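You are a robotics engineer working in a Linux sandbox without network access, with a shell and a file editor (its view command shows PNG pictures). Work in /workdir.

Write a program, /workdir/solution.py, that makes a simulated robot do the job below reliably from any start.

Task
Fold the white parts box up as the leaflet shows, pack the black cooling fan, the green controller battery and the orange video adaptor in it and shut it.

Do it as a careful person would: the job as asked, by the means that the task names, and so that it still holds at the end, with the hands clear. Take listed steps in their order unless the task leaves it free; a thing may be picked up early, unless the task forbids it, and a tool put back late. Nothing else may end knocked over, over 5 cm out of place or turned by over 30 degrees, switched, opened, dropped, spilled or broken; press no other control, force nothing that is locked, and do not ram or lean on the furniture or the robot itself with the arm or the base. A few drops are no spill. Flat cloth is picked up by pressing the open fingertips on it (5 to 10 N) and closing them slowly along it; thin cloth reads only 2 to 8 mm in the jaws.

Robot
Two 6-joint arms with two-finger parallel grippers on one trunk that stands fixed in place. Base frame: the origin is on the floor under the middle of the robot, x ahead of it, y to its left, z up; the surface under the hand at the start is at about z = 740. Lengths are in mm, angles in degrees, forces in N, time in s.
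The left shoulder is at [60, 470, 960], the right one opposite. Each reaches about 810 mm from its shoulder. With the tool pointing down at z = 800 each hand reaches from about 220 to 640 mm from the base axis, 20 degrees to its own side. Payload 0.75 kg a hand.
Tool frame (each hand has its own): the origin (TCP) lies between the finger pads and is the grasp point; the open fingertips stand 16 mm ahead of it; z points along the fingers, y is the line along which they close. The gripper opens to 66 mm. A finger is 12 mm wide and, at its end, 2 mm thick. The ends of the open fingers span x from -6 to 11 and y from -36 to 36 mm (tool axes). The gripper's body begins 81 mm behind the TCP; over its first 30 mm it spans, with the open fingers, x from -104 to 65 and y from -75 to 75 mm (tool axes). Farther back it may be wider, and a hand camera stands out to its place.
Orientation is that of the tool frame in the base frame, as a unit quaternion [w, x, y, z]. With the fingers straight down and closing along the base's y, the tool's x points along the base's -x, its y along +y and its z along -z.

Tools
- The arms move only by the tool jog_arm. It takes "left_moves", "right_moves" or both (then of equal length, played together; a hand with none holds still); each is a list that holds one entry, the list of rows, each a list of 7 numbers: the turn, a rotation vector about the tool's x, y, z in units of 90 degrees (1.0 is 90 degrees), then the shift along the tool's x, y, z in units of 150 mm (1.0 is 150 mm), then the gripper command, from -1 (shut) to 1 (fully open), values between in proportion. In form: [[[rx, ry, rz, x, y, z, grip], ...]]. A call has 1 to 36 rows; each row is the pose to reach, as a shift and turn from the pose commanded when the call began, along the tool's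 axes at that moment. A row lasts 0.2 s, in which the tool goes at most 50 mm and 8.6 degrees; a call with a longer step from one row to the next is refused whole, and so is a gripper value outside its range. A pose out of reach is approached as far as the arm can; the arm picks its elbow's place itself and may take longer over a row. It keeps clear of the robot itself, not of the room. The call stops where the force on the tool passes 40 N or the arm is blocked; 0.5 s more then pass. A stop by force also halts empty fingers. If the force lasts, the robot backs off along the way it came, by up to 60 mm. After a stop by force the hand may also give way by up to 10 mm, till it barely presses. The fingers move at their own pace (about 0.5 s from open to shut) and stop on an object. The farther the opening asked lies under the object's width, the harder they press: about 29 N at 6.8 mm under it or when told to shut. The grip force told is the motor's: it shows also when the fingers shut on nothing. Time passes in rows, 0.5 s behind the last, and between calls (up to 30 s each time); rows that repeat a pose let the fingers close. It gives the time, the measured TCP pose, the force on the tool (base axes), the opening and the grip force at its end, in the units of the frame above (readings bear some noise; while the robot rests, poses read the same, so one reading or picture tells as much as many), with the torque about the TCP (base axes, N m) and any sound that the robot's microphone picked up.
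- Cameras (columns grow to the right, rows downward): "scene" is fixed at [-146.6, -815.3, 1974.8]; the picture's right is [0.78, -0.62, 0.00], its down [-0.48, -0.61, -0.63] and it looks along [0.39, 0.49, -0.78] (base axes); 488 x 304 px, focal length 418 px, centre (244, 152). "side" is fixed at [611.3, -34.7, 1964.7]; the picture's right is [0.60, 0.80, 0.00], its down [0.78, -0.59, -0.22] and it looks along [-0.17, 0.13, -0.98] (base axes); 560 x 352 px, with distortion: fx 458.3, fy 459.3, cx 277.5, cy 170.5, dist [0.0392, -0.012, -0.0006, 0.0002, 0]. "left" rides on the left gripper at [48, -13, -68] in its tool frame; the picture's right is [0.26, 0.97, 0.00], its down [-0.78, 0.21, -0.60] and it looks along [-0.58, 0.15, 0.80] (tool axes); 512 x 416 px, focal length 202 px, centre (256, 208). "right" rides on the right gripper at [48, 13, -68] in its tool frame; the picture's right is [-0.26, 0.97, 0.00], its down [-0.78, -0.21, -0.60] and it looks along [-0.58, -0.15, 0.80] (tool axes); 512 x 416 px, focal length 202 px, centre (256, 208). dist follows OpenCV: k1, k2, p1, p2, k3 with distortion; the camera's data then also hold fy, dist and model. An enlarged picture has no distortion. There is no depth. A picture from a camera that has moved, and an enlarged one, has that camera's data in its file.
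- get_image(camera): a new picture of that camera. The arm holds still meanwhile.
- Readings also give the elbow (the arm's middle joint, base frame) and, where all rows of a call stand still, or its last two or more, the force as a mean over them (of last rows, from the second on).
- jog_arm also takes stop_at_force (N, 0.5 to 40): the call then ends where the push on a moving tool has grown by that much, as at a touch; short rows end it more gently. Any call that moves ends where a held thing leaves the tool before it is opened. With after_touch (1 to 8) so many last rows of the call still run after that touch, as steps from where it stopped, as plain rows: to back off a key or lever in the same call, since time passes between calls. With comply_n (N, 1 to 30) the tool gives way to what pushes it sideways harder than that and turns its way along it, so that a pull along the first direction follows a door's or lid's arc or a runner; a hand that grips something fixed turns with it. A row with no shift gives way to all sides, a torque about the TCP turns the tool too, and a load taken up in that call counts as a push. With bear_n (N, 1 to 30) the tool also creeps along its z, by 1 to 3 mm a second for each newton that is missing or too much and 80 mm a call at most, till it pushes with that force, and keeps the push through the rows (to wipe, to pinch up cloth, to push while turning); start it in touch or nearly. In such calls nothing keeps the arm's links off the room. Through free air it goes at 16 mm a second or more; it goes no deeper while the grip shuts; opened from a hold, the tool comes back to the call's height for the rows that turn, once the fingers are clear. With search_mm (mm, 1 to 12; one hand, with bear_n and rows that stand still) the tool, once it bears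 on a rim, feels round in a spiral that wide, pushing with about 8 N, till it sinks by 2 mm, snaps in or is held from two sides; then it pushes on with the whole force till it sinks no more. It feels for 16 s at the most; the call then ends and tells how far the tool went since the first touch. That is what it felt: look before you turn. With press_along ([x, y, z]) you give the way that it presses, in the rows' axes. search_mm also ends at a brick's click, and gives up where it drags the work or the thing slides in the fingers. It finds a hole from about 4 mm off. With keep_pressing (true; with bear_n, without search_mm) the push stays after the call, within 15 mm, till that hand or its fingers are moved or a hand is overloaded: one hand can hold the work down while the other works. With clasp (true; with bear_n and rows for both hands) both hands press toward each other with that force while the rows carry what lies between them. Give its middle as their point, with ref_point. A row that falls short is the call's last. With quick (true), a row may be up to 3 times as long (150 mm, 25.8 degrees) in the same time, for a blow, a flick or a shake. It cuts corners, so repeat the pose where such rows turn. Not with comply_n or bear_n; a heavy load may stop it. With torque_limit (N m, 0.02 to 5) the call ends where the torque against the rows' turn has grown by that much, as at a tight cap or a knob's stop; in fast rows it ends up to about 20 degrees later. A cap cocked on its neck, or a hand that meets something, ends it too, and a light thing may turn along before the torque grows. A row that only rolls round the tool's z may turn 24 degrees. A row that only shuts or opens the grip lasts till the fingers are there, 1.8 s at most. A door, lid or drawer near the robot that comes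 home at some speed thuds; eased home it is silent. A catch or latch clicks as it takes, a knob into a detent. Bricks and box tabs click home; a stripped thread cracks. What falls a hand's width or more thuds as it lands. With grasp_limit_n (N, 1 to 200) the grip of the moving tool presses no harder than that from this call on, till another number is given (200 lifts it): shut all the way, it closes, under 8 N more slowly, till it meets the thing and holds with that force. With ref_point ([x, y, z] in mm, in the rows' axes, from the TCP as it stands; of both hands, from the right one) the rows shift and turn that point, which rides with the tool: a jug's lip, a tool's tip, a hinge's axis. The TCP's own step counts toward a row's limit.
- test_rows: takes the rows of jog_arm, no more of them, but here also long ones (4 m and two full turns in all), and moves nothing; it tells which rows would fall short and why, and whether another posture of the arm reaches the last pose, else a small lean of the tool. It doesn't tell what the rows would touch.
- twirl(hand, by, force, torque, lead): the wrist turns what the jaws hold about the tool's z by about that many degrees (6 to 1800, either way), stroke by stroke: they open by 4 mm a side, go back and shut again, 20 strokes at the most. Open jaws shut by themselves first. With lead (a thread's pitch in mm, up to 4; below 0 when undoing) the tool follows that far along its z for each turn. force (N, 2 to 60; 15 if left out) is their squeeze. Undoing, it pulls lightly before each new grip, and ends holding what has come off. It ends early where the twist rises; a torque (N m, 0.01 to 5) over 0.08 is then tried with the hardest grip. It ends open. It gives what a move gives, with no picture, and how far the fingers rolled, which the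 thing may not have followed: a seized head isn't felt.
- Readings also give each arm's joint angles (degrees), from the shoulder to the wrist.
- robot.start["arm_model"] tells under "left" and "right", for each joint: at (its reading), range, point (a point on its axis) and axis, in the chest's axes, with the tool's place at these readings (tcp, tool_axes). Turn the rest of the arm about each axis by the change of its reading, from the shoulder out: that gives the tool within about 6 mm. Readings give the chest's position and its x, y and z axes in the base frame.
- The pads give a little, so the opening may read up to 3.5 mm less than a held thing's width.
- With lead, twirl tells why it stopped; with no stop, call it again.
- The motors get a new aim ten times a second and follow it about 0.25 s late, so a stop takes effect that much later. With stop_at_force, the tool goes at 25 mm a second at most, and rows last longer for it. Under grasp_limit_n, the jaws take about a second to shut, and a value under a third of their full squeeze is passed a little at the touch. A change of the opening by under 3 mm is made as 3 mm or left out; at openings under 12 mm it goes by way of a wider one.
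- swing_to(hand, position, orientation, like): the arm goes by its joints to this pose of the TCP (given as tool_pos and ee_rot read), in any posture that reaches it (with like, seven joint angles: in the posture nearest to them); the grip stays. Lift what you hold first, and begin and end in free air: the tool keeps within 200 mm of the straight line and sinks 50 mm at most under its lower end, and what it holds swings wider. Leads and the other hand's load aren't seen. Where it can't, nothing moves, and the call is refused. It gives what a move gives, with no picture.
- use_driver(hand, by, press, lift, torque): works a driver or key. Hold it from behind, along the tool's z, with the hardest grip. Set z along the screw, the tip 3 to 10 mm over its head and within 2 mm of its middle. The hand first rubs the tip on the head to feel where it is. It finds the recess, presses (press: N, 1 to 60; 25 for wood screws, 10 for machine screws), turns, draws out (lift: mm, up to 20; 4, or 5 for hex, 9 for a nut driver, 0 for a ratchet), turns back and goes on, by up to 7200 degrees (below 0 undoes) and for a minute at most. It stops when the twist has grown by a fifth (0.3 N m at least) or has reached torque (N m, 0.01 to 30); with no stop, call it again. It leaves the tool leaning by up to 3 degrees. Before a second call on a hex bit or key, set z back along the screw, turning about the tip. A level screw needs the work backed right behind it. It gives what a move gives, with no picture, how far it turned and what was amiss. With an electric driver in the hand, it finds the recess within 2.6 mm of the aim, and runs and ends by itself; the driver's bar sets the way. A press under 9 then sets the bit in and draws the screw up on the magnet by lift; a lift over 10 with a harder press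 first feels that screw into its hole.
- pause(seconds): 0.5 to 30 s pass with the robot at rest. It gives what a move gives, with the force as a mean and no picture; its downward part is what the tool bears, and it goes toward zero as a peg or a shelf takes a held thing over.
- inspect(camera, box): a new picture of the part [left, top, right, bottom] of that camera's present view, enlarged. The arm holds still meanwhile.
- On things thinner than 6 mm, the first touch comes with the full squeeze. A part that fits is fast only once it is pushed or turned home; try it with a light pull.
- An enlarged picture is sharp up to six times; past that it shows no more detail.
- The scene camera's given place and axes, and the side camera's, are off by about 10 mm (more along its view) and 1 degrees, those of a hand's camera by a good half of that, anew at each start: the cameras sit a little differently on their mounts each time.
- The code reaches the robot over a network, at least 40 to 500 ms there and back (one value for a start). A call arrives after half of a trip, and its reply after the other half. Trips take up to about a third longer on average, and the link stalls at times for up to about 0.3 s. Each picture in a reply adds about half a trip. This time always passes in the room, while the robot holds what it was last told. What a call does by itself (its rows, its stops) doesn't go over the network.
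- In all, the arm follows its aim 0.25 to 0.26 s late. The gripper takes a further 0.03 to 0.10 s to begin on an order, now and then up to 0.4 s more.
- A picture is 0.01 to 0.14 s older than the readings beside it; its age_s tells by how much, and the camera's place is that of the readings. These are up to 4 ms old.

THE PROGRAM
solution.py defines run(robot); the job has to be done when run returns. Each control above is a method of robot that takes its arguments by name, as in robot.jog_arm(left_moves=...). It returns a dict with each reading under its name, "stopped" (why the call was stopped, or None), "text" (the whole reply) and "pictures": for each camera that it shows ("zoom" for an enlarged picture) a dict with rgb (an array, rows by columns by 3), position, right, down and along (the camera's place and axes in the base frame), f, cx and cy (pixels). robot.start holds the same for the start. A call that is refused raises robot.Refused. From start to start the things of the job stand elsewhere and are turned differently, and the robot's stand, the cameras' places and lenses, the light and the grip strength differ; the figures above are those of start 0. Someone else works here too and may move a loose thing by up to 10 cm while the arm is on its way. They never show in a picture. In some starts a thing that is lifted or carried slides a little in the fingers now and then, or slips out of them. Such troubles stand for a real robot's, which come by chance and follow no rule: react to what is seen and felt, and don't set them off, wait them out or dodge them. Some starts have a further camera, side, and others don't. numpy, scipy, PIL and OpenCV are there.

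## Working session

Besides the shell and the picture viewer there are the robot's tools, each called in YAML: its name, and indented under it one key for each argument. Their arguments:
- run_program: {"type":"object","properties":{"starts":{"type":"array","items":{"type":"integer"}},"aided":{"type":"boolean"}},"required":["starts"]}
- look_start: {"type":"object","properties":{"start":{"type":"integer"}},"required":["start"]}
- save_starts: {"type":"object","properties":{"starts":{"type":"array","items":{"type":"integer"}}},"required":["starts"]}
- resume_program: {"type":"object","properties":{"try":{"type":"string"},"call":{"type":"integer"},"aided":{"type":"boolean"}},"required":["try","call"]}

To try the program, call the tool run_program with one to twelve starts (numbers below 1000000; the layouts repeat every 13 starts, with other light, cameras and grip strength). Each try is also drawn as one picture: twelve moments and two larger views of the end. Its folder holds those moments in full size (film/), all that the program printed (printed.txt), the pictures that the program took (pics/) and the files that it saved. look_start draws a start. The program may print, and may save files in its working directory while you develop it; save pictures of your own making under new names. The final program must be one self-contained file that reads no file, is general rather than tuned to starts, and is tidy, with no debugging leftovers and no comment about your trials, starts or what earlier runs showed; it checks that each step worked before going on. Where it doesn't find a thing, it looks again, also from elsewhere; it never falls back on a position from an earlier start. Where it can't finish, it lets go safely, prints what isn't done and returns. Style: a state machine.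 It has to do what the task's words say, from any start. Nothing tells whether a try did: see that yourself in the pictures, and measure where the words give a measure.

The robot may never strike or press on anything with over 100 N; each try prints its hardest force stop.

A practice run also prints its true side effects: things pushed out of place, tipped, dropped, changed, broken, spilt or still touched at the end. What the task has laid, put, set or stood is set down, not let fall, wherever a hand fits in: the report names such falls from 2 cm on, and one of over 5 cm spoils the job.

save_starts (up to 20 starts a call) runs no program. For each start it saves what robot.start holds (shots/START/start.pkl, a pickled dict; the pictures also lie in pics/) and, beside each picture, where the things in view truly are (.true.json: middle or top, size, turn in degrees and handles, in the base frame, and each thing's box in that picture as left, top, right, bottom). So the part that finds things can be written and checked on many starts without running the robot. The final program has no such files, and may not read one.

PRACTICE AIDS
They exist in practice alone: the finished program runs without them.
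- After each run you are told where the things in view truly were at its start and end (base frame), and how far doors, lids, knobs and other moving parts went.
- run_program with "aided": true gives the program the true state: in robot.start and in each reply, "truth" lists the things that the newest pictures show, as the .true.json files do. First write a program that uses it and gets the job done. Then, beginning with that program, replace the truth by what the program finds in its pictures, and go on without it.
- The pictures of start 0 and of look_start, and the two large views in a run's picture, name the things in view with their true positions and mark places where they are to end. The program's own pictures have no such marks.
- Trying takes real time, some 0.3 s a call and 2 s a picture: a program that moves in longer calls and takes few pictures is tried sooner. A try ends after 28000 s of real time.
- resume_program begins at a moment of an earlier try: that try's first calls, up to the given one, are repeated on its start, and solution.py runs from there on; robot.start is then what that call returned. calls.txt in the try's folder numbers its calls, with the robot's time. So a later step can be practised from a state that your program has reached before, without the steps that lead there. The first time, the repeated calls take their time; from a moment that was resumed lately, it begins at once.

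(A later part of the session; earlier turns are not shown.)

```bash
cd /workdir; cat tmp/l.sh; grep -v -E "^\s*$|A inside|released|nudged|closed|planned|level|drawn|STATE" runs/094_start0/log.txt | cut -c1-190 | sed -n 1,140p | grep -v -E "^  File|^    "
```

```text
#!/bin/bash
# l.sh [grep pattern] : logs of the newest run (all its starts)
cd /workdir; n=${N:-$(ls runs | tail -1 | cut -d_ -f1)}; for d in runs/${n}_start${S:-*}; do echo "== $d"; grep -E -- "${1:-.}" $d/log.txt | tail -${T:-200} | sed -e 's/  */ /g; s/\[ /[/g' | cut -c1-${W:-260}; tail -3 $d/printed.txt | cut -c1-300; done
5s shift [ 1.4 -9.2 -1. ]
10s   items #7 battery 5/1 adaptor 2/-1 fan 5/-2
22s   items #12 battery 5/-1 adaptor 5/0
22s #12 --- carry battery left lean 40 skew 0 lift 26 to [ 315. -110.]: [420, 224, 741] 10 
26s #14 taken: [420, 224, 741] 10  | l e[-2.8  0.5 -3.9] F[ 14 -10  -9] w33.2 g19.2
28s #15 carried: [420, 224, 741] 10  | l e[-2.7 -0.8 -4.3] F[  7 -12  -8] w33.2 g19.6
30s #16 down: [420, 224, 741] 10  | l e[-0.8 -2.5  1.8] F[-4  7  7] w33.2 g19.4
33s   items #18 battery 5/-2
36s   see #20 hov n157 0.98 d[ 1.  -0.8] -0.2 
36s #20 --- side+ left 1 at 0: [420, 224, 741] 10 
52s #26 cranked: [418, 225, 741] 10 side+=60 | l e[-2.8  0.9 -1. ] F[ 8  0 21] w52.2 g8.4
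59s   see #29 n349 0.89 d[ 0.1 -0.6] -0.3 side+=29-1 
63s   see #31 hov n156 0.97 d[ 0.9 -0.9] -0.3 
63s #31 --- side+ left 1 at 29: [414, 226, 742] 10 
81s #37 cranked: [408, 226, 741] 9 side+=140 front ear+=-12 back ear+=-12 | l e[-9.4 -1.6 -7.9] F[ 6 -2 18] w16.5 g5.5
87s   see #40 n322 0.76 d[-0.4 -0.2] 0.2 side+=79-1 
91s   see #42 hov n185 0.79 d[-0.1 -0.5] 0.2 
91s #42 --- side+ left 1 at 78: [405, 226, 741] 9 
101s #47 folded: [389, 225, 741] 9 side+=144 front ear+=-21 back ear+=-21 | l e[-1.2  2.4 -0.3] F[ 9 -1 20] w20.2 g5.9
112s   see #51 n308 0.81 d[0.1 0.5] 0.6 side+=85-1 front ear+=-8+11 back ear+=-9+9 WRONG
112s #51 --- slide left pinch [89.1  0.  25.8] to [420. 210.  10.]: [384, 226, 741] 8 
118s   see #53 hov n135 0.61 d[ 0.3 -0.9] 0.6 REJECTED []
123s   see #55 n348 0.83 d[-0.4 -0.2] 0.4 front ear+=-8+11 back ear+=-9+8 WRONG
137s   see #61 n295 0.77 d[ 0.9 -0.6] -0.0 side+=85-0 front ear+=-8+11 back ear+=-9+8 WRONG
142s   see #63 hov n192 0.96 d[-0.4 -0.7] 0.1 
142s #63 --- side- left 1 at 0: [420, 220, 742] 11 
159s #69 cranked: [421, 227, 741] 11 side-=26 | l e[ 8.4 10.6 -9.7] F[ 3 -2  2] w24.8 g0.4
166s   see #72 n373 0.74 d[ 2.  -0.4] -0.1 side-=26+31 front ear+=-8+11 back ear+=-8+8 REJECTED ['side-']
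174s   see #74 n460 0.91 d[ 0.2 -0.4] -0.3 side-=26-0 front ear+=-8+11 back ear+=-8+7 WRONG
179s   see #76 hov n192 0.95 d[-0.8 -0. ] -0.2 
179s #76 --- side- left 1 at 26: [423, 227, 742] 11 
198s #82 cranked: [430, 232, 741] 11 side-=132 | l e[ 3.9  6.6 -6.8] F[-2 -1  8] w2.2 g16.1
205s   see #85 n345 0.88 d[ 2. -1.] 0.6 side-=71-1 front ear+=-8+11 back ear+=-8+8 WRONG
209s   see #87 hov n241 0.87 d[ 0.8 -0.9] 0.6 
209s #87 --- side- left 1 at 71: [432, 232, 741] 10 
220s #92 folded: [443, 237, 741] 12 side-=142 front ear-=-16 back ear-=-16 | l e[-1.9  0.7 -0.1] F[-12   3  16] w20.7 g5.4
230s   see #96 n332 0.79 d[ 0.3 -1.7] 0.5 side-=83+2 front ear+=-8+11 back ear+=-8+8 WRONG
235s   see #98 hov n223 0.73 d[ 1.  -2.5] 0.4 
235s #98 --- back ear+ left 1 at -0: [445, 238, 741] 12 
244s #100 swept: [441, 236, 741] 10 side+=81 back ear+=136 | l e[ 1.1 11.3 -1.8] F[-6  5 22] w50.0 g0.2
258s   see #105 n503 0.86 d[ 0.9 -1.3] 0.6 side+=80-1 front ear+=-8+11 back ear+=77-0 WRONG
266s   see #107 hov n342 0.82 d[-0.3 -2. ] 0.4 
266s #107 --- back ear+ left 1 at 77: [439, 231, 742] 11 
273s #108 swept: [437, 229, 741] 11 back ear+=137 | l e[-4.5  2.3 -1.6] F[-7  3 19] w50.3 g0.0
282s   see #113 n396 0.82 d[-0.1 -0.5] 0.6 side+=73-1 front ear+=-8+12 back ear+=80-1 WRONG
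289s   see #115 hov n333 0.90 d[ 0.1 -2.5] 0.5 
289s #115 --- back ear- left -1 at -2: [440, 227, 742] 11 
298s #117 swept: [464, 228, 742] 22 back ear-=128 | l e[-0.9  1.7 -1.4] F[-7  4 24] w50.0 g0.0
310s   see #122 n301 0.84 d[-0.4 -1.9] 0.2 side-=78-0 front ear+=-8+12 back ear-=72+0 WRONG
318s   see #124 hov n322 0.82 d[-0.3 -3.6] -0.1 
318s #124 --- back ear- left -1 at 72: [462, 225, 742] 22 
325s #125 swept: [464, 224, 741] 22 back ear-=137 | l e[ 2.1  4.  -1. ] F[-1  4 18] w50.3 g0.1
336s   see #130 n310 0.86 d[-0.3 -1.6] 0.2 side-=71-1 front ear+=-8+12 back ear-=79-0 WRONG
336s #130 --- slide left pinch [93.8  0.  24.8] to [405. 210. -25.]: [459, 220, 742] 22 
344s   see #132 hov n147 0.68 d[ 0.2 -1.7] 0.6 
359s   see #137 n357 0.81 d[-0.3  0.4] 0.6 side+=85-1 front ear+=-8+11 WRONG
364s   see #139 hov n147 0.65 d[ 0.4 -0.2] 0.6 REJECTED []
368s   see #141 n391 0.83 d[-0.1 -0.1] 0.6 front ear+=-8+10 WRONG
372s #142 --- front ear+ left 1 at 2: [410, 214, 742] -24 side+=85
381s #144 swept: [413, 220, 742] -27 front ear+=138 | l e[-3.4 -0.2 -1.1] F[-2  2 19] w46.9 g0.0
392s   see #149 n327 0.91 d[ 1.5 -0.4] -0.2 side+=79-1 front ear+=78+0 
401s   see #151 hov n306 0.86 d[0.9 0.6] -0.2 
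401s #151 --- front ear- left 1 at -3: [413, 222, 742] -27 
410s #153 swept: [458, 179, 742] -43 side-=92 front ear-=15 | l e[-6.6 -4.4 -1.3] F[ 1 -6 11] w49.8 g0.4
422s   see #158 n78 0.15 d[-18.1  -1.9] 11.1 side-=83-15 front ear-=18-21 REJECTED ['side-', 'front ear-']
437s   see #160 n368 0.82 d[ 0.6 -1. ] 0.2 side-=83-1 front ear-=18+0 
453s   see #162 hov n303 0.82 d[0.5 0.3] 0.2 
453s #162 --- front ear- left 1 at 19: [459, 179, 742] -43 
462s #164 swept: [459, 180, 741] -44 front ear-=136 | l e[-4.  -3.3 -1.2] F[ 3 -5 12] w49.5 g0.0
472s   see #169 n456 0.85 d[ 0.9 -0.4] -0.2 side-=79-1 front ear-=77-0 
477s   see #171 hov n220 0.78 d[ 2.4 -0.9] -0.3 
477s #171 --- inner left -1 at 0: [459, 184, 742] -44 
496s #178 cranked: [460, 185, 742] -44 top=8 inner=43 | l e[-0.2  0.2 -0.4] F[-2  0 24] w43.5 g8.8
500s   see #181 n373 0.84 d[ 2.3 -1.2] 0.6 inner=18-3 
503s   see #183 hov n227 0.82 d[ 2.4 -0.8] 0.6 
503s #183 --- inner left -1 at 15: [460, 187, 742] -45 
521s #189 cranked: [463, 189, 741] -45 top=5 inner=58 | l e[-0.2  0.1 -0.8] F[-3 -1 22] w40.0 g5.1
527s   see #192 n470 0.87 d[ 1.9 -1.3] 0.1 inner=30-2 
531s   see #194 hov n231 0.82 d[ 2.2 -1.2] 0.4 
531s #194 --- inner left -1 at 28: [462, 191, 742] -45 
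549s #200 cranked: [464, 193, 742] -45 top=3 inner=75 | l e[ 0.   0.1 -0.8] F[-6  0 24] w35.4 g7.2
556s   see #203 n501 0.87 d[ 1.7 -0.5] -0.2 inner=42-2 
559s   see #205 hov n305 0.84 d[ 2.2 -1.3] -0.1 
559s #205 --- inner left -1 at 40: [463, 194, 742] -45 
569s #210 folded: [465, 195, 741] -45 top=8 inner=100 | l e[-1.   1.7 -0.2] F[-9  4 24] w6.1 g0.1
576s   see #214 n398 0.77 d[ 1.8 -1.2] 0.2 inner=55-4 
580s   see #216 hov n295 0.85 d[ 2.2 -1.8] 0.2 
580s #216 --- inner left -1 at 51: [468, 201, 742] -45 
591s #221 folded: [467, 200, 743] -45 t1 front ear+=85 front ear-=85 top=68 inner=92 | l e[-1.3  1.  -1.5] F[-7  0 22] w19.9 g0.0
600s   see #225 n446 0.76 d[ 0.6 -1. ] 0.0 inner=91+3 
604s   see #227 hov n332 0.78 d[ 1.1 -0.8] 0.1 
604s #227 --- front left -1 at 1: [467, 202, 742] -45 
622s #234 cranked: [466, 202, 741] -45 front ear+=90 front ear-=90 front=60 top=58 inner=46 | l e[ 0.3  0.5 -1.5] F[-4 -5 20] w53.7 g9.0
CRASH Traceback (most recent call last):
IndexError: list index out of range
```

```bash
cd /workdir; for s in 2 3; do echo == $s; grep -E -- "---|MISHAP|!!|folded|cranked|swept|REJECTED" runs/094_start$s/log.txt | sed -e 's/  */ /g; s/\[ /[/g; s/front ear/fe/g; s/back ear/be/g' | cut -c1-150; done
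```

```text
== 2
16s #13 --- slide right push [0. 306. 3.2] to [543.4 269.9 177.7]: [539, 210, 741] 177 
38s #28 --- slide right push [0. 306. 3.2] to [548.9 269.4 176.2]: [545, 255, 742] 176 
58s #40 --- slide left push [-139.7 44. 3.2] to [524.6 263.4 176.4]: [547, 260, 742] 176 
70s see #43 hov n37 1.00 d[-2.1 -0.5] -0.2 REJECTED []
98s #57 --- slide right push [0. 306. 3.2] to [526.4 314.9 176.6]: [520, 261, 742] 176 
131s #76 --- slide right push [0. 306. 3.2] to [528.6 329.7 175.2]: [523, 299, 742] 175 
156s #89 --- slide left push [-140.2 44. 3.2] to [495. 315.3 174.5]: [526, 311, 742] 175 
167s see #92 hov n44 1.00 d[-1.4 0.3] -1.0 REJECTED []
196s #108 --- side+ left 1 at 0: [490, 313, 742] 175 
215s #116 cranked: [491, 314, 742] 175 side+=23 | l e[0.5 4.3 -7. ] F[-4 1 2] w21.8 g0.2
228s #121 --- side+ left 1 at 24: [491, 315, 742] 175 
247s #127 cranked: [492, 315, 742] 174 side+=124 | l e[-1. 1.9 -4.3] F[-10 2 4] w4.0 g5.2
260s #132 --- side+ left 1 at 66: [500, 315, 742] 174 
 !! #137 stopped in row 18 (left hand): the force on the tool passed its limit at 40 N F[8.5 -1.6 5.9] [0.2 -0.3 0.1]
272s #140 folded: [535, 307, 742] 171 side+=75 | l e[0. 0. 0.] F[-5 2 -2] w33.6 g0.1
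283s #144 --- slide left pinch [95. 0. 24.4] to [465. 315. 195.]: [536, 308, 742] 171 
310s #153 --- side+ left 1 at 70: [459, 312, 741] -165 
322s #158 folded: [476, 315, 741] -167 side+=141 fe+=-12 be+=-12 | l e[-1.5 0.4 -0.6] F[-11 0 14] w16.8 g5.0
334s #162 --- slide left pinch [90.4 0. 25.6] to [450. 315. 195.]: [478, 317, 742] -167 
360s #171 --- side- left 1 at 0: [444, 313, 741] -165 
377s #178 cranked: [438, 311, 741] -164 side-=28 | l e[-9.4 -1.3 -9.1] F[3 0 16] w31.4 g0.0
388s #183 --- side- left 1 at 27: [435, 312, 741] -164 
408s #189 cranked: [429, 310, 741] -164 side-=137 fe-=-5 be-=-5 | l e[-10.8 -3. -9.4] F[2 1 15] w16.0 g4.7
420s #194 --- side- left 1 at 77: [424, 310, 741] -163 
 !! #199 stopped in row 23 (left hand): the held thing left the tool; F[-0.7 1.4 2.5] [-0.2 0.3 0.3]
435s #203 folded: [409, 304, 741] -162 side-=140 fe-=-9 be-=-9 | l e[-0.7 3.4 -0.8] F[8 1 17] w19.2 g6.1
450s #209 --- be+ left -1 at 1: [403, 303, 741] -161 
459s #211 swept: [402, 302, 741] -162 be+=140 | l e[1.6 -0.3 -0.4] F[2 -2 10] w48.8 g0.6
478s #218 --- fe+ left -1 at -0: [398, 306, 741] -162 
487s #220 swept: [428, 311, 742] -151 side+=85 fe+=129 | l e[-1.7 4.1 -0.7] F[-6 4 20] w49.2 g0.0
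503s #227 --- fe- left 1 at -2: [429, 308, 742] -151 
512s #229 swept: [418, 300, 742] -156 fe-=132 | l e[-1.3 9.5 -1.2] F[-4 5 18] w49.6 g0.1
523s #234 --- slide left pinch [90.9 0. 25.5] to [390. 330. 200.]: [419, 295, 742] -155 
549s #243 --- be- left 1 at -1: [385, 325, 742] -160 side+=82
558s #245 swept: [386, 324, 741] -160 side-=83 be-=139 | l e[-1.6 -2.4 -0.6] F[8 -4 11] w48.0 g0.0
570s #250 --- slide left pinch [90.3 0. 25.6] to [390. 285. 210.]: [384, 329, 742] -160 
600s #260 --- inner left 1 at 0: [384, 283, 742] -150 
619s #267 cranked: [385, 282, 742] -150 top=8 inner=42 | l e[0.3 0.4 -1. ] F[0 2 18] w44.0 g9.5
631s #272 --- inner left 1 at 15: [386, 280, 742] -150 
650s #278 cranked: [388, 277, 741] -150 top=5 inner=56 | l e[0.4 0.3 -1.1] F[-4 4 20] w40.4 g6.4
664s #283 --- inner left 1 at 28: [389, 276, 742] -151 
683s #289 cranked: [391, 273, 741] -151 inner=69 | l e[0.4 0.6 -1.5] F[-5 6 19] w35.2 g6.2
696s #294 --- inner left 1 at 37: [391, 272, 742] -151 
707s #299 folded: [393, 270, 741] -151 top=7 inner=100 | l e[0.3 0.6 0. ] F[-3 3 22] w5.2 g0.0
724s #305 --- inner left 1 at 53: [394, 268, 742] -151 
736s #310 folded: [395, 267, 742] -151 fe+=80 fe-=80 top=51 inner=101 | l e[-1.3 3.4 -1.2] F[-7 6 20] w22.2 g0.0
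750s #316 --- front left 1 at 1: [399, 264, 742] -151 
769s #323 cranked: [404, 253, 742] -151 side+=77 front=37 top=44 inner=60 | l e[-0.8 -0.1 -3.1] F[-7 7 11] w47.2 g8.7
785s #328 --- front left 1 at 19: [404, 253, 742] -151 
805s #334 cranked: [405, 251, 741] -151 side+=74 fe+=92 fe-=96 front=79 top=33 inner=51 | l e[-0. 0.6 -1.2] F[-6 7 17] w48.4 g4.7
818s #339 --- front left 1 at 40: [414, 236, 742] -151 
829s #344 folded: [415, 233, 741] -150 side+=76 side-=76 fe+=108 fe-=108 front=94 top=24 inner=50 | l e[0.9 0. -0.9] F[-6 9 16] w42.0 g0.1
850s #353 --- carry fan right lean 0 skew 0 lift 26 to [330. -250.]: [416, 233, 742] -151 
862s #359 --- slide left pinch [-93. 0. 25.] to [360. 60. 260.]: [416, 233, 742] -151 
884s #367 --- slide left pinch [-89.9 0. 25.7] to [360. 60. 350.]: [357, 67, 741] -100 side-=82 fe-=81 front=50
909s #375 --- roll -8: [352, 63, 742] -10 
== 3
177s #74 --- carry adaptor left lean 30 skew 0 lift 26 to [360. -110.]: [308, 171, 741] -13 
203s #87 --- carry adaptor left lean 20 skew 0 lift 26 to [375. -80.]: [308, 171, 741] -13 
217s #95 --- side+ left 1 at 0: [308, 171, 741] -13 
234s #101 cranked: [306, 173, 741] -12 side+=25 | l e[-17.5 6.2 -18.8] F[1 0 7] w0.0 g15.4
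247s #106 --- side+ left 1 at 25: [302, 175, 741] -13 
266s #112 cranked: [293, 179, 741] -13 side+=139 fe+=-6 be+=-6 | l e[-9.6 1.5 -7.7] F[4 -1 12] w7.0 g6.5
278s #117 --- side+ left 1 at 77: [291, 182, 741] -13 
 !! #122 left hand out of reach: row 20 (row 20: the arm would meet the robot's body; short by 4.0 mm and 5.0 degrees) F[6.8 -3.2 16.9] [1.4 0.9 -0.1]
290s #123 folded: [280, 187, 741] -14 side+=141 fe+=-14 be+=-15 | l e[1.9 0.5 0.3] F[0 0 1] w20.5 g2.5
 !! #125 left hand out of reach: row 1 (row 1: the arm would meet the robot's body; short by 10.0 mm and 1.0 degrees) F[5.3 -3.1 13.4] [0. -0.1 0.8]
294s MISHAP a pose was out of reach
303s #130 --- slide left pinch [90.1 0. 25.6] to [405. 195. 10.]: [266, 192, 741] -15 side+=82 fe+=-4 be+=-4
329s #139 --- side+ left 1 at 81: [415, 195, 742] 10 
340s #144 folded: [401, 194, 741] 9 side+=144 fe+=-23 be+=-23 | l e[-1.4 0.6 -0.6] F[10 -2 20] w20.2 g3.1
349s see #148 n288 0.77 d[-0.6 0.2] -0.5 side+=85-1 fe+=-10+6 be+=-10+6 REJECTED ['side+']
355s #150 --- slide left pinch [88.8 0. 25.8] to [420. 195. 10.]: [396, 195, 741] 9 
386s #160 --- side- left 1 at 0: [426, 195, 742] 9 
404s #168 cranked: [429, 202, 741] 9 side-=24 | l e[7.1 11.1 -9.8] F[-2 0 3] w16.7 g0.1
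416s #173 --- side- left 1 at 24: [430, 201, 741] 9 
436s #179 cranked: [442, 210, 742] 10 side-=128 | l e[7.4 11.6 -9.5] F[2 0 2] w2.4 g8.7
445s #184 --- side- left 1 at 69: [439, 211, 742] 9 
457s #189 folded: [452, 216, 741] 11 side-=142 fe-=-12 be-=-12 | l e[-1.9 1.3 -0. ] F[-12 2 17] w18.5 g5.6
474s #195 --- be- left -1 at 1: [453, 218, 741] 11 
484s #197 swept: [478, 220, 741] 22 side-=81 be-=130 | l e[-2.8 1.5 -2.1] F[-6 3 19] w49.7 g0.2
495s see #202 n351 0.75 d[-1. 0.6] -0.0 side-=77-1 fe+=-9+5 be+=-9+9 be-=73-0 REJECTED ['be-']
509s #206 --- be- left -1 at 73: [477, 218, 742] 22 
515s #207 swept: [477, 219, 741] 23 be-=136 | l e[0.1 4. -1.9] F[0 2 15] w50.2 g0.0
530s #214 --- be+ left 1 at -1: [474, 215, 742] 23 
540s #216 swept: [463, 208, 742] 18 side+=81 be+=132 | l e[-0.6 11.1 -2.6] F[-3 4 18] w50.4 g0.1
558s #223 --- be+ left 1 at 73: [463, 203, 742] 18 
564s #224 swept: [462, 203, 741] 18 be+=137 | l e[-5.4 1.8 -2.6] F[-10 3 21] w50.8 g0.7
573s #229 --- slide left pinch [94.2 0. 24.7] to [435. 270. -15.]: [466, 202, 742] 19 
600s #238 --- fe- left 1 at -0: [449, 266, 742] -15 side+=86
610s #240 swept: [474, 269, 742] -22 side-=91 fe-=121 | l e[-7.6 -8.3 -2.1] F[5 -10 8] w49.5 g1.3
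626s #247 --- fe- left 1 at 69: [475, 277, 742] -22 
633s #248 swept: [473, 278, 741] -23 fe-=138 | l e[0.6 -0.3 -2.2] F[9 -6 8] w50.6 g0.1
651s #255 --- fe+ left 1 at -9: [469, 285, 742] -24 
660s #257 swept: [468, 285, 741] -24 fe+=142 | l e[-5.6 0.7 -2.5] F[-10 7 21] w47.5 g0.0
681s #264 --- inner left -1 at 0: [467, 287, 742] -24 
700s #271 cranked: [467, 287, 741] -24 top=5 inner=42 | l e[-0.2 0.2 -1.3] F[-4 -2 22] w40.5 g10.6
709s #276 --- inner left -1 at 12: [465, 288, 742] -25 
728s #282 cranked: [467, 292, 741] -25 inner=56 | l e[0.6 0.7 -1.3] F[-5 -3 20] w41.8 g6.6
738s #287 --- inner left -1 at 28: [465, 294, 742] -25 
757s #293 cranked: [467, 297, 742] -25 top=3 inner=72 | l e[0.5 0.6 -1.3] F[-3 -2 22] w35.4 g6.8
765s #298 --- inner left -1 at 38: [466, 299, 742] -25 
776s #303 folded: [467, 302, 741] -25 top=7 inner=100 | l e[-1.1 1.1 -0.4] F[3 -4 21] w5.5 g0.1
789s #309 --- inner left -1 at 54: [467, 306, 742] -25 
801s #314 folded: [468, 308, 742] -25 side+=84 side-=84 fe+=97 fe-=97 front=32 top=124 inner=-6 | l e[-0.4 -1.4 5.7] F[-10 2 31] w32.3 g23.4
816s see #320 hov n234 0.63 d[-1.1 0.2] 0.4 REJECTED []
819s see #322 n412 0.69 d[-0.7 1. ] 0.4 front=10-7 inner=92+4 REJECTED []
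825s #325 --- front left -1 at 2: [466, 311, 742] -25 
844s #332 cranked: [470, 322, 741] -26 side+=82 side-=80 fe+=82 fe-=82 front=58 inner=20 | l e[-1.5 4.3 -5. ] F[-2 -5 16] w41.4 g10.4
853s see #337 hov n171 0.59 d[-0.9 -0.2] 0.4 REJECTED []
```

```bash
cd /workdir; cat dev/r2.py dev/r3.py dev/mk.sh; cat src/j_lid.py src/k_pack.py
```

```text
RESUME=['086_start9/job0392']
UNTIL='fold_lid_flaps'; MISHAPS=2
_count=Job.count
def _c(job,what,most): _count(job,what,min(most,2) if 'rolling' in what else most)
Job.count=_c
LIMIT=2100; MISHAPS=5
_count=Job.count
def _c(job,what,most): _count(job,what,min(most,3) if 'rolling' in what or 'raising' in what else min(most,2) if 'shutting' in what else min(most,8))
Job.count=_c
#!/bin/bash
cd /workdir; cat src/[a-x]_*.py "$@" > solution.py; python3 -m py_compile solution.py


# ---------------------------------------------------------------- the lid

def on_lid(box, back, lid, u, along, inward):
    """The point so far along the lid from its crease and so far to its inner side, for these angles."""
    return box.at(u, 76.6 + 45.1 * cos(back) + along * cos(back + lid) - inward * sin(back + lid),
                  CARD / 2 + 45.1 * sin(back) + along * sin(back + lid) + inward * cos(back + lid))


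def lid_turn(box):
    """How far the lid has turned from the table."""
    return box.angle['back'] + box.angle['lid']


def lift_steps(box, side, hand):
    """The steps that lift the lid off the table by one of its wings, and let it come to rest."""
    def step(angle, opening, inward=14):
        axes = leaning(box, np.interp(angle, (0, 70), (10, -15)), hand)
        return on_lid(box, angle, 0, 82 * side, 75 + angle / 70, inward), axes, opening, np.zeros(3)

    first = max(0, box.angle['back'])
    angles = [*np.linspace(first, 70, 8), 58, 46, 38]
    return [step(first, 30, 75), step(first, 30), *(step(angle, 0) for angle in angles), step(38, 30), step(38, 30, 80)]


def pushing(box, hand, turn):
    """The pose in which the fingers stand behind the lid when it has turned that far from the table."""
    back = np.interp(turn, (0, 60, 100), (0, 60, 91))
    along, inward = np.interp(turn, (50, 110), (105, 65)), np.interp(turn, (90, 170), (-6, -2))
    return on_lid(box, back, turn - back, 0, along, inward), leaning(box, np.interp(turn, (50, 120), (50, 35)), hand)


def push_steps(box, hand, last):
    """The steps that take the hand behind the lid and push it till it has turned that far from the table."""
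    first = min(lid_turn(box), last)
    tip, axes = pushing(box, hand, first)
    edge = box.local(on_lid(box, box.angle['back'], box.angle['lid'], 0, 143, 0))
    behind = box.at(0, max(edge[1], box.local(tip)[1]) + 22, tip[2] - TABLE - 12)
    poses = [(behind + Z * 90, axes), (behind, axes)]
    poses += [pushing(box, hand, turn) for turn in np.linspace(first, last, int((last - first) / 8) + 2)]
    return [(*pose, 50, np.zeros(3)) for pose in poses]


def pushing_ways(rig, first, last):
    box = Box(0, 0, 0)
    box.fold('back', first)
    return [Way(rig.left, hand, in_box_axes([*steps[:2], *steps[:1:-4][::-1]]), Y)
            for hand in (-1, 1) for steps in [push_steps(box, hand, last)]]


def raise_job(rig):
    """The left hand lifts the lid and pushes it up while the right one holds the floor down."""
    lifting = [Way(rig.left, how, in_box_axes(lift_steps(Box(0, 0, 0), *how)[::3]), Y)
               for how in itertools.product((-1, 1), (1, -1))]
    pinning = [way for way in pinning_ways(rig.right, (0, -15), (-25, -15), -Y) if way.poses[0][1][0, 1] < 0]
    return [lifting, pushing_ways(rig, 16, 102), pinning]


def raise_back(rig, later):
    """Folds the back wall up, with the lid on it."""
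    arm, (lifting, pushes, pinning) = rig.left, stage(rig, raise_job(rig), later)
    rig.log(f'--- raise {lifting.how} {pushes.how}')
    rig.park(rig.right)
    hover(rig, arm, *lift_steps(rig.box, *lifting.how)[0][:2])
    hold_down(rig, pinning, 17)
    if rig.box.angle['back'] < 12:
        rig.doubts = {'back': (0, 40)}
        follow(rig, arm, lift_steps(rig.box, *lifting.how), grasp_limit_n=8)
        rig.log('lifted', arm)
        rig.box.fold('back', 17)
        survey(rig, arm)
    if rig.box.angle['back'] >= 12:
        steps, rig.doubts = push_steps(rig.box, pushes.how, 102), {'back': (10, 64), 'lid': (-4, 20)}
        follow(rig, arm, steps, grasp_limit_n=200)
        rig.log('up', arm)
        path = Path(arm).wait(1)
        for tip, axes, *_ in [*steps[-2:2:-1], *steps[1::-1]]:
            path.to(tip, axes)
        rig.play(path)
        rig.box.fold('back', 40)
    let_up(rig, rig.right)
    rig.park(rig.right)
    survey(rig, arm)


def tucking(box):
    """The right hand's poses for shutting: as a stop at the front wall, ahead of the flap, pushing it in, and holding
    it in."""
    low, high = leaning(box, -45, 1), leaning(box, -13, 1)
    return [(box.at(0, -82, 30), low), (box.at(0, -105, 58), high), (box.at(0, -71, 58), high), (box.at(0, -71, 48), high)]


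def shut_job(rig):
    """The left hand pushes the lid over while the right one tucks the flap in."""
    return [pushing_ways(rig, 38, 180)[:1], [Way(rig.right, None, in_box_axes(tucking(Box(0, 0, 0))), -Y)]]


def shut_lid(rig):
    """Pushes the lid over, bends the flap in behind the front wall, and presses the lid down."""
    (left, right), ((_, hand, *_), _) = rig.arms, stage(rig, shut_job(rig))
    rig.log('--- shut')
    rig.park(left)
    stop, axes = tucking(rig.box)[0]
    hover(rig, right, stop + rig.box.axes @ (0, -35, 50), axes)
    box, back = rig.box, rig.box.axes @ -Y
    (stop, _), ahead, (bent, _), (held, _) = tucking(box)
    rig.play(Path(right).to(stop + back * 15, grip=50).to(stop, speed=40))
    rig.doubts = {'back': (40, 94), 'lid': (0, 98)}
    follow(rig, left, push_steps(box, hand, 159), grasp_limit_n=200)
    rig.log('over', left)
    rig.play(Path(right).by(back * 23 + Z * 5, speed=60).to(*ahead))
    for short in (14, 6, 0):
        rig.go(right, bent + back * short, speed=20)
        rig.insist(right)
        rig.log('flap', right)
    rig.go(left, *pushing(box, hand, 164), rows=3)
    rig.play(Path(right).to(held, speed=20).to(push=-8 * Z))
    rig.log('pinned', right)
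    rig.play(Path(left).to(*pushing(box, hand, 168), rows=3).wait(0.4).to(*pushing(box, hand, 173), rows=3).wait(0.4))
    rig.log('entered', left)
    right.trim = np.zeros(6)
    rig.play(Path(right).to(push=np.zeros(3)).by(back * 6 + Z * 3).by(back * 40).by(Z * 40))
    for turn in range(176, 190, 2):
        rig.play(Path(left).to(*pushing(box, hand, turn), rows=2).wait(0.2))
        rig.log(f'down {turn} {left.at()[2] - TABLE:.1f}', left)
        if left.at()[2] < TABLE + 50.5:
            break
    rig.play(Path(left).wait(2).by(Z * 80, speed=50))
    box.angle.update({'back': 90, 'lid': 90, 'flap': 90, 'wing+': 90, 'wing-': 90})
    rig.park(right)
    survey(rig, left)


# ---------------------------------------------------------------- moving the things

# A hold on a thing: the arm, the yaw that the hand takes it to have, how far the hand leans back along that yaw, and
# which way round the hand is.
Grip = collections.namedtuple('Grip', 'arm yaw lean hand')
MOST_LEAN = 20      # with more, the hand in the box would touch the front wall


def holding(middle, grip):
    """The pose of a hand that holds a thing across its width."""
    along = rot(Z, grip.yaw) @ X
    axes = frame(along * sin(grip.lean) - Z * cos(grip.lean), np.cross(Z, along) * grip.hand)
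    return middle + Z * (3 + 4 * sin(grip.lean)) + along * (4 - 10 * (grip.lean > 30)) * sin(grip.lean), axes


def obstacles(rig, item):
    """The other things, and what stands up of the box, as spheres."""
    box = rig.box.spheres()
    return np.vstack([box[box[:, 2] > TABLE + 8]] + [other.spheres() for other in rig.items.values() if other.name != item.name])


def gripping(rig, item, middle, grip, opening):
    """The posture in which the hand holds the thing there, if it has room to come and go; else None."""
    arm, (tip, axes) = grip.arm, holding(middle, grip)
    if np.linalg.norm(tip - 216 * axes[:, 2] - arm.true.points[1]) > FULL_STRETCH:
        return None
    postures, things = [arm.posture(tip + Z * lift, axes) for lift in (0, 35, 75)], obstacles(rig, item)
    for q in postures:
        if q is None or arm.true.margin(q) < 4 or q[4] < 12:
            return None
        if gap(arm.spheres(q, opening)[:-16], things) < -2 or rig.room_gap(arm, *arm.true.pose(q)) < 6:
            return None
    return postures[0]


def grips(rig, item, arms, skews=(0,)):
    """The holds that can be had on the thing where it lies, with their postures, the plainest first."""
    for skew, lean, arm, turn, hand in itertools.product(skews, range(0, 41, 10), arms, range(0, 360, item.symmetry), (1, -1)):
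        grip = Grip(arm, item.yaw + turn + skew, lean, hand)
        q = gripping(rig, item, item.middle, grip, OPEN if skew else item.width + 18)
        if q is not None:
            yield grip, q


def approach(rig, name, choose):
    """Brings a hand over the thing and looks at it from there, till it lies where the hand expects it.
    choose: gives the grip for the thing, and where to take it; or None."""
    for _ in range(5):
        item = rig.items[name]
        choice = choose(item)
        if choice is None:
            return None
        arm, (tip, axes) = choice[0].arm, holding(item.middle, choice[0])
        rig.park(rig.other(arm))
        rig.open(arm)
        rig.reach(arm, tip + Z * 75, axes)
        if name not in note_items(rig, rig.view(arm)):
            find_thing(rig, name)
            rig.park(rig.other(arm))
            rig.reach(arm, tip + Z * 75, axes)
        now = rig.items[name]
        turned = wrap(now.yaw - item.yaw, item.symmetry)
        if np.linalg.norm(now.middle - item.middle) < 8 and abs(turned) < 8:
            return choice[0]._replace(yaw=choice[0].yaw + turned), *choice[1:]
    raise Failed(f'the {name} does not stay where it is')


def carrying_height(rig, item, arm, poses):
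    """The least height at which the hand takes the thing from one pose to the other, clear of all else."""
    things = obstacles(rig, item)
    for lift in (26, 58, 110, 180):
        start, end = (arm.posture(tip + Z * lift, axes) for tip, axes in poses)
        if start is not None and end is not None:
            load = np.c_[(item.spheres()[:, :3] - poses[0][0]) @ poses[0][1] + TIP, item.spheres()[:, 3]]
            for q in np.linspace(start, end, 25):
                p, R = arm.true.pose(q)
                carried = np.c_[p + load[:, :3] @ R.T, load[:, 3]]
                if gap(carried, things) < 1 or carried[:, 2].min() < TABLE + 25 or rig.clearance(arm, q, things, item.width) < 0:
                    break
            else:
                return lift
    raise Unreachable(f'there is no clear way for the {item.name}')


def carry(rig, name, grip, middle, yaw):
    """Takes the thing up, and sets it down there with the hand at that yaw."""
    item, arm = rig.items[name], grip.arm
    (tip, axes), (goal, goal_axes) = poses = holding(item.middle, grip), holding(middle, grip._replace(yaw=yaw))
    lift, skew = carrying_height(rig, item, arm, poses), abs(wrap(grip.yaw - item.yaw, item.symmetry))
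    opening = OPEN if skew > 5 else item.width + 18
    rig.log(f'--- carry {name} {arm.name} lean {grip.lean} skew {skew:.0f} lift {lift} to {middle[:2]}')
    rig.play(Path(arm).to(tip + Z * 30, axes, grip=opening).to(tip, speed=50).wait(0.2))
    rig.play(Path(arm).to(grip=0).wait(0.6).by(Z * 12, speed=50), grasp_limit_n=20)
    rig.log('taken', arm)
    held = -6 < arm.opening - item.width < 3 + skew / 2
    if held:
        rig.play(Path(arm).to(tip + Z * lift).swing(arm.posture(goal + Z * lift, goal_axes)))
        rig.log('carried', arm)
        if arm.opening > item.width - 10:
            rig.play(Path(arm).to(goal + Z * 6, speed=70).to(goal - Z, speed=25).wait(0.2))
            rig.log('down', arm)
            rig.items[name] = Item(name, *middle[:2], yaw + item.yaw - grip.yaw, middle[2] - TABLE)
    else:
        rig.go(arm, tip, speed=50)
    path = Path(arm).to(grip=max(arm.opening, item.width) + 10).wait(0.6)
    rig.play(path.by(Z * np.clip(TABLE + 80 - arm.goal()[2], 0, 80), speed=90).to(grip=OPEN).wait(0.4), grasp_limit_n=200)
    if name not in note_items(rig, rig.view(arm)):
        find_thing(rig, name)


def free_spots(rig, item, arm):
    """Spots on the table, clear of the box and of all that shows there, the best for laying a thing aside first."""
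    wanted = vec(330, -250 if arm is rig.right else -110, TABLE)
    spots = np.array([wanted + (x, y, 0) for x in range(-45, 151, 15) for y in range(-75, 166, 15)])
    disc = np.array([(x, y, 0) for x in range(-42, 43, 3) for y in range(-42, 43, 3) if np.hypot(x, y) < 43])
    postures = viewpoints(rig, arm, wanted + (40, 30, 0), 280, 380, 20)
    postures.sort(key=lambda q: apart(q, arm.q) / 1000 - np.mean(arm.foreseen(q).sample(arm.open_view.usable, arm.foreseen(q).project(spots), 0)))
    for view in visit(rig, arm, postures, 1):
        busy = np.float32((np.linalg.norm(view.slope, axis=2) > 0.5) | (view.usable == 0))
        costs = 4000 * (1 - view.sample(1 - busy, view.project(spots[:, None] + disc), 0).mean(1))
        costs += np.linalg.norm(spots - wanted, axis=1) + 3 * np.maximum(spots[:, 1] - wanted[1] - 35, 0)
        others = [other.middle for other in rig.items.values() if other.name != item.name]
        return [spot for spot in spots[np.argsort(costs)] if all(np.linalg.norm(spot - other) > 88 for other in others)
                and distance_to(Item(item.name, *spot[:2], 0), footprint(rig.box), rig.box.place) > 55]
    return []


def clear_away(rig, name):
    """Lays a thing aside, where the right hand reaches it well and it is not in the box's way."""
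    spots = {}

    def choose(item):
        for skews, arm in itertools.product(((0, 15, -15), (28, -28, 40, -40)), (rig.right, rig.left)):
            for grip, q in itertools.islice(grips(rig, item, [arm], skews), 4):
                if arm not in spots:
                    rig.park(rig.other(arm))
                    spots[arm] = free_spots(rig, item, arm)
                turns = wrap(90 - item.yaw, item.symmetry), 0, 30, -30, 60, -60, 90, -90
                for spot, turn in itertools.product(spots[arm][:120], turns):
                    there = gripping(rig, item, spot, grip._replace(yaw=grip.yaw + turn), item.width + 10)
                    if there is not None and np.abs(there - q).max() < 130:
                        return grip, spot, grip.yaw + turn
        return None

    choice = approach(rig, name, choose)
    if choice is None:
        raise Failed(f'no hand can lay the {name} aside')
    carry(rig, name, *choice)


def pack_job(rig):
    """The right hand sets each thing into its place."""
    def way(slot, grip):
        tip, axes = holding(vec(*slot, CARD), grip)
        return Way(rig.right, None, [(tip + Z * lift, axes) for lift in (0, 75)], -Y)

    return [[way(slot, Grip(rig.right, 90, lean, hand)) for lean in range(0, MOST_LEAN + 1, 10) for hand in (1, -1)]
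            for *_, slot in THINGS.values()]


def in_its_place(item, box):
    return np.linalg.norm(box.local(item.middle)[:2] - item.slot) < 12 and abs(wrap(item.yaw - box.yaw - 90, item.symmetry)) < 20


def pack(rig, name):
    """Sets a thing into its place in the box, or lays it where it can be taken for that."""
    def choose(item):
        middle, yaw, choices = rig.box.at(*item.slot, CARD), rig.box.yaw + 90, []
        for grip, q in grips(rig, item, [rig.right]):
            there = gripping(rig, item, middle, grip._replace(yaw=yaw), item.width + 10)
            if there is not None and grip.lean <= MOST_LEAN:
                choices.append((grip.lean + np.abs(there - q).max() / 10, grip))
        return (min(choices, key=lambda choice: choice[0])[1], middle, yaw) if choices else None

    choice = approach(rig, name, choose)
    if choice is None:
        clear_away(rig, name)
    else:
        carry(rig, name, *choice)
```

```bash
cd /workdir; cat tmp/dry.py; cat tmp/ed.py tmp/ck.py; cat runs/093*/log.txt | cut -c1-200 | tail -40
```

```text
import glob,os,sys,json,pickle,time,traceback
os.chdir('/workdir/tmp')
exec(''.join(open(f).read() for f in sorted(glob.glob('/workdir/src/[a-w]_*.py'))))
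np.set_printoptions(precision=0,suppress=True,linewidth=200)
NAMES={'fan':'black cooling fan','battery':'green controller battery','adaptor':'orange video adaptor'}
LAY={0:((400,-43,25),(548,32,-80),(495,-71,175))}
OUT=[]
class Fake:
    class Refused(Exception): pass
    def __init__(s,n): s.start=pickle.load(open(f'/workdir/shots/{n}/start.pkl','rb'))
def play(rig,path,**k):
    a=path.arm; o=rig.other(a)
    for q,g,p in path.rows[::2]:
        d=gap(a.spheres(q,g),o.spheres(o.goal_q,o.grip))
        if d<0: OUT.append(f'ARMGAP{d:.0f}'); break
    if path.rows: a.q,a.grip,a.push=path.rows[-1]; a.goal_q=a.q; a.opening=a.grip if a.grip>0 else getattr(rig,'width',2); rig.rows+=len(path.rows); a.force=-a.push; a.command=a.true.pose(a.q)
Rig.play=play; Rig.call=lambda *a,**k:None; Rig.restate=lambda *a:None; Rig.rows=0
Rig.view=lambda rig,arm:arm.foreseen(arm.q)
Rig.note=lambda rig,*a:OUT.append(' '.join(map(str,a))) if a[0]=='MISHAP' else None
def log(rig,tag,arm=None):
    if tag.startswith('---'): OUT.append(tag[4:].replace('left','L').replace('right','R'))
Rig.log=log; Rig.slip=lambda *a:None
def scoop(rig,arm,c,*a): rig.result=(c.name,54 if c.name!='flap' else 36); rig.go(arm,c.at(10,75),c.axes(15))
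def fold_over(rig,arm,c,goal,*a): rig.result=(c.name,0.66*(goal-14)); rig.go(arm,c.at(10,75),c.axes(15))
def fit_box(view,box,doubts,*a):
    b=box.placed(*box.place); r=RIG.__dict__.pop('result',None)
    if r: b.fold(*r)
    f=Fit.__new__(Fit); f.box,f.count,f.share=b,200,0.9; f.shows=lambda n:True; return f
recognise_box=fit_box
def vagueness(view,box,doubts): return 0
def note_items(rig,view): return list(THINGS)
_ph=press_home
def press_home(rig,*a): _ph(rig,*a); rig.clicks=2
_carry=carry
def carry(rig,name,*a): rig.width=THINGS[name][1]; _carry(rig,name,*a); rig.width=2
_slide=slide_box
def slide_box(rig,hold,place): OUT.append(f"[{hold.arm.name[0].upper()}{'pinch' if hold.how is None else 'push'} {place}]"); _slide(rig,hold,place)
def one(n):
    global RIG
    OUT.clear(); job=Job(Fake(n)); RIG=rig=job.rig; T={}; t0=time.time()
    for f in glob.glob(f'/workdir/shots/{n}/pics/*.true.json'): T.update({t['name']:t for t in json.load(open(f))['things']})
    t=T['white parts box']; rig.box=Box(*t['centre'][:2],t['yaw']); rig.items={k:Item(k,*T[v]['centre'][:2],T[v]['yaw']) for k,v in NAMES.items()}
    for a in rig.arms: a.open_view.usable[:]=1; a.open_view.slope[:]=0
    rig.far_limit=max(620,rig.box.spheres()[:,0].max()+12,*[i.middle[0]+30 for i in rig.items.values()])
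    for a in reversed(rig.arms): rig.park(a)
    job.state=job.gather
    try:
        while job.state and job.mishaps<3: job.step()
        OUT.append('DONE' if not job.state else 'STUCK '+job.state.__name__)
    except Hopeless as e: OUT.append(f'HOPELESS {e}')
    except Exception: OUT.append(traceback.format_exc()[-700:])
    o=[x for i,x in enumerate(OUT) if VERB or not re.match(r'(side|front|back|inner|wing|flap)',x)]
    return f'{n}: {time.time()-t0:.0f}s '+'; '.join(o)
VERB=os.environ.get('V')
if __name__=='__main__':
    from multiprocessing import Pool
    with Pool(2) as p:
        for r in p.imap(one,[int(a) for a in sys.argv[1:]] or range(13)): print(r,flush=True)
def sub(f,a,b,n=1):
    f='/workdir/'+f; s=open(f).read(); assert a in s,(f,a); open(f,'w').write(s.replace(a,b,n))
def between(f,a,b,new):
    f='/workdir/'+f; s=open(f).read(); i=s.index(a); j=s.index(b,i) if b else len(s); open(f,'w').write(s[:i]+new+s[j:])
import glob,os,sys,json,pickle,time
os.chdir('/workdir/tmp')
exec(''.join(open(f).read() for f in sorted(glob.glob('/workdir/src/[a-x]_*.py'))))
class Fake:
    class Refused(Exception): pass
def ck(path):
    u=_U(open(f'/workdir/runs/{path}.pkl','rb')); u.robot=Fake(); job=Job.__new__(Job); job.__dict__.update(u.load())
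    u=_U(open(os.path.dirname(f'/workdir/runs/{path}')+'/open.pkl','rb')); u.robot=Fake()
    for a,v in zip(job.rig.arms,u.load()): a.open_view=v
    return job
1074s   see #431 n479 0.81 d[-0.4  0.4] -0.3 side+=79-2 side-=78-1 front=33+6 inner=80-7 
1091s #436 rolling: [387, -18, 741] -15 front ear+=113 front ear-=114 front=94 top=35 inner=52 | r e[-1.   4.4 10.3] F[-12 -12  22] w36.6 g1.8 || e[ 1.7 -0.5 -0.7] F[ 0  1 14]
1103s   see #441 n283 0.53 d[0.2 0.5] -0.2 front ear+=79-10 front ear-=78-8 front=51-13 inner=90-18 REJECTED []
1109s   see #443 n261 0.48 d[-0.1  0.1] -0.2 front ear+=79-10 front ear-=78-8 front=51-10 inner=90-17 REJECTED []
1120s   see #445 n357 0.57 d[0.1 0.2] 0.1 front ear+=79-10 front ear-=78-7 front=51-13 inner=90-17 REJECTED []
1129s   see #447 n336 0.47 d[0.2 0.3] -0.0 front ear+=79-10 front ear-=78-8 front=51-15 inner=90-21 REJECTED []
1135s   see #449 n394 0.77 d[0.4 0.1] -0.0 front ear+=79-10 front ear-=78-8 inner=90-5 WRONG
1135s STATE roll_in #449 cpu 70
1135s #449 --- roll 0: [387, -18, 742] -15 front ear+=79 front ear-=78 front=51 top=39
1142s   see #451 hov n194 0.65 d[1.  0.1] -0.1 REJECTED []
1150s   see #453 n401 0.73 d[-0.2 -0.5] -0.1 front ear+=79-11 front ear-=78-6 front=51+6 inner=90-6 WRONG
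1156s   see #455 n371 0.75 d[0.5 0.3] -0.0 front ear+=79-11 front=51+7 inner=90-8 WRONG
1166s #457 squared: [389, -17, 741] -15  | r e[ 0.1 -1.   0.1] F[ 0 -1 -6] w43.7 g0.0
1173s   see #460 hov n145 0.71 d[ 0.4 -0.5] -0.7 
1178s #461 squared: [388, -17, 741] -15 front ear-=76 front=49 | l e[ 0.3 -0.   0.8] F[ 1 -1 -6] w43.7 g0.1
1183s #465 held: [390, -18, 742] -15  | l e[ 1.8 -0.2 -0.3] F[-4  4 17] w0.0 g26.1
1186s   see #467 hov n128 0.64 d[-0.  -1.3] -0.6 REJECTED []
1193s   see #470 n294 0.73 d[-1.1 -1.1] -0.5 side+=79-2 side-=77-0 front ear+=78-9 front=48+5 inner=90-5 REJECTED ['side+']
1212s   see #472 n235 0.86 d[ 1.3 -1.3] -0.6 side+=79-2 side-=77-1 front ear+=78-9 front=48+4 inner=90-4 REJECTED ['side-']
1223s   see #474 n372 0.81 d[-0.5 -0.6] -0.3 side-=77-1 front ear+=78-9 WRONG
1240s #479 rolling: [390, -18, 741] -15 side+=84 front ear+=89 front ear-=89 front=87 top=44 inner=83 | r e[-1.4  0.2 -1.3] F[-6 -6  7] w34.0 g0.7 || e[ 2.   0.1 -0.2] F[-2  1 16]
1242s #480 rolling: [390, -18, 742] -15 top=46 inner=89 | r e[-1.4  0.4 -0.8] F[-6 -8  6] w28.9 g2.5 || e[ 2.   0.1 -0.2] F[-2  2 16]
   !! #481 stopped in row 2 (right hand): the held thing left the tool;  F[-3.9  2.8  3.3] [3.4 3.7 0.6]
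1247s #485 rolling: [391, -16, 742] -15 side+=87 top=60 inner=86 | r e[-1.   1.8 -1.8] F[-2 -4  6] w24.8 g1.6 || e[ 2.8  1.3 -0.2] F[ 3 -1 10]
   !! #486 stopped in row 2 (right hand): the held thing left the tool;  F[-3.8  2.5  2.1] [4.5 5.2 2.2]
1252s #490 rolling: [391, -16, 742] -15 top=63 inner=94 | r e[-1.3  1.9 -2.3] F[ -6 -10   4] w20.0 g2.5 || e[ 2.9  1.3 -0.3] F[-3  2 15]
1252s #491 rolling: [391, -16, 742] -15 front=89 top=66 inner=99 | r e[-1.2  2.  -2.1] F[ -7 -12   5] w17.0 g2.9 || e[ 3.   1.3 -0.3] F[-4  2 14]
   !! #492 stopped in row 3 (right hand): the held thing left the tool;  F[-3.5  2.1  3.9] [-4.4 -4.   0.8]
1258s #496 rolling: [392, -16, 742] -15 top=70 inner=104 | r e[-0.9  2.3 -1.8] F[7 5 0] w12.6 g3.1 || e[ 3.2  1.3 -0.2] F[ 6 -2 14]
1259s #497 rolling: [392, -16, 742] -15 inner=111 | r e[-1.   3.  -0.7] F[ 5  5 -2] w9.2 g4.3 || e[ 3.1  1.3 -0.2] F[ 4 -2 13]
1261s #498 pinched: [391, -16, 742] -15  | r e[-1.2  3.2  0.1] F[ 6  8 -6] w9.2 g4.0 || e[ 3.   1.2 -0.2] F[ 4 -2 12]
1274s #508 held: [392, -20, 743] -15 t1 side-=88 | l e[ -2.5   8.7 -12.8] F[ 1 -3 13] w0.0 g26.1
1280s #514 held: [393, -20, 744] -14 t1 side+=89 top=78 inner=102 | l e[-0.4 -1.8  0.4] F[-2  6 16] w0.0 g26.1
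   !! #515 heard: click, click F[ 3.6 -5.  19.2] [ 4.7  4.8 -4. ]
1282s #516 pressed 20: [393, -20, 744] -14 t1 top=81 inner=100 | l e[-0.3 -1.7  0. ] F[ 4 -5 19] w0.0 g26.0
1289s #520 held: [393, -21, 743] -15 t1  | l e[ 0.8 -0.7 -0.3] F[-1  1 13] w0.0 g25.8
1301s   see #525 n305 0.71 d[1.3 0.4] 0.1 REJECTED []
1308s   see #527 n434 0.69 d[-0.3  0.7] 0.0 front ear+=90-5 REJECTED []
1316s   see #529 n333 0.72 d[-0.5  0.2] 0.1 front ear+=90-5 REJECTED []
1316s STATE roll_in #529 cpu 114
```

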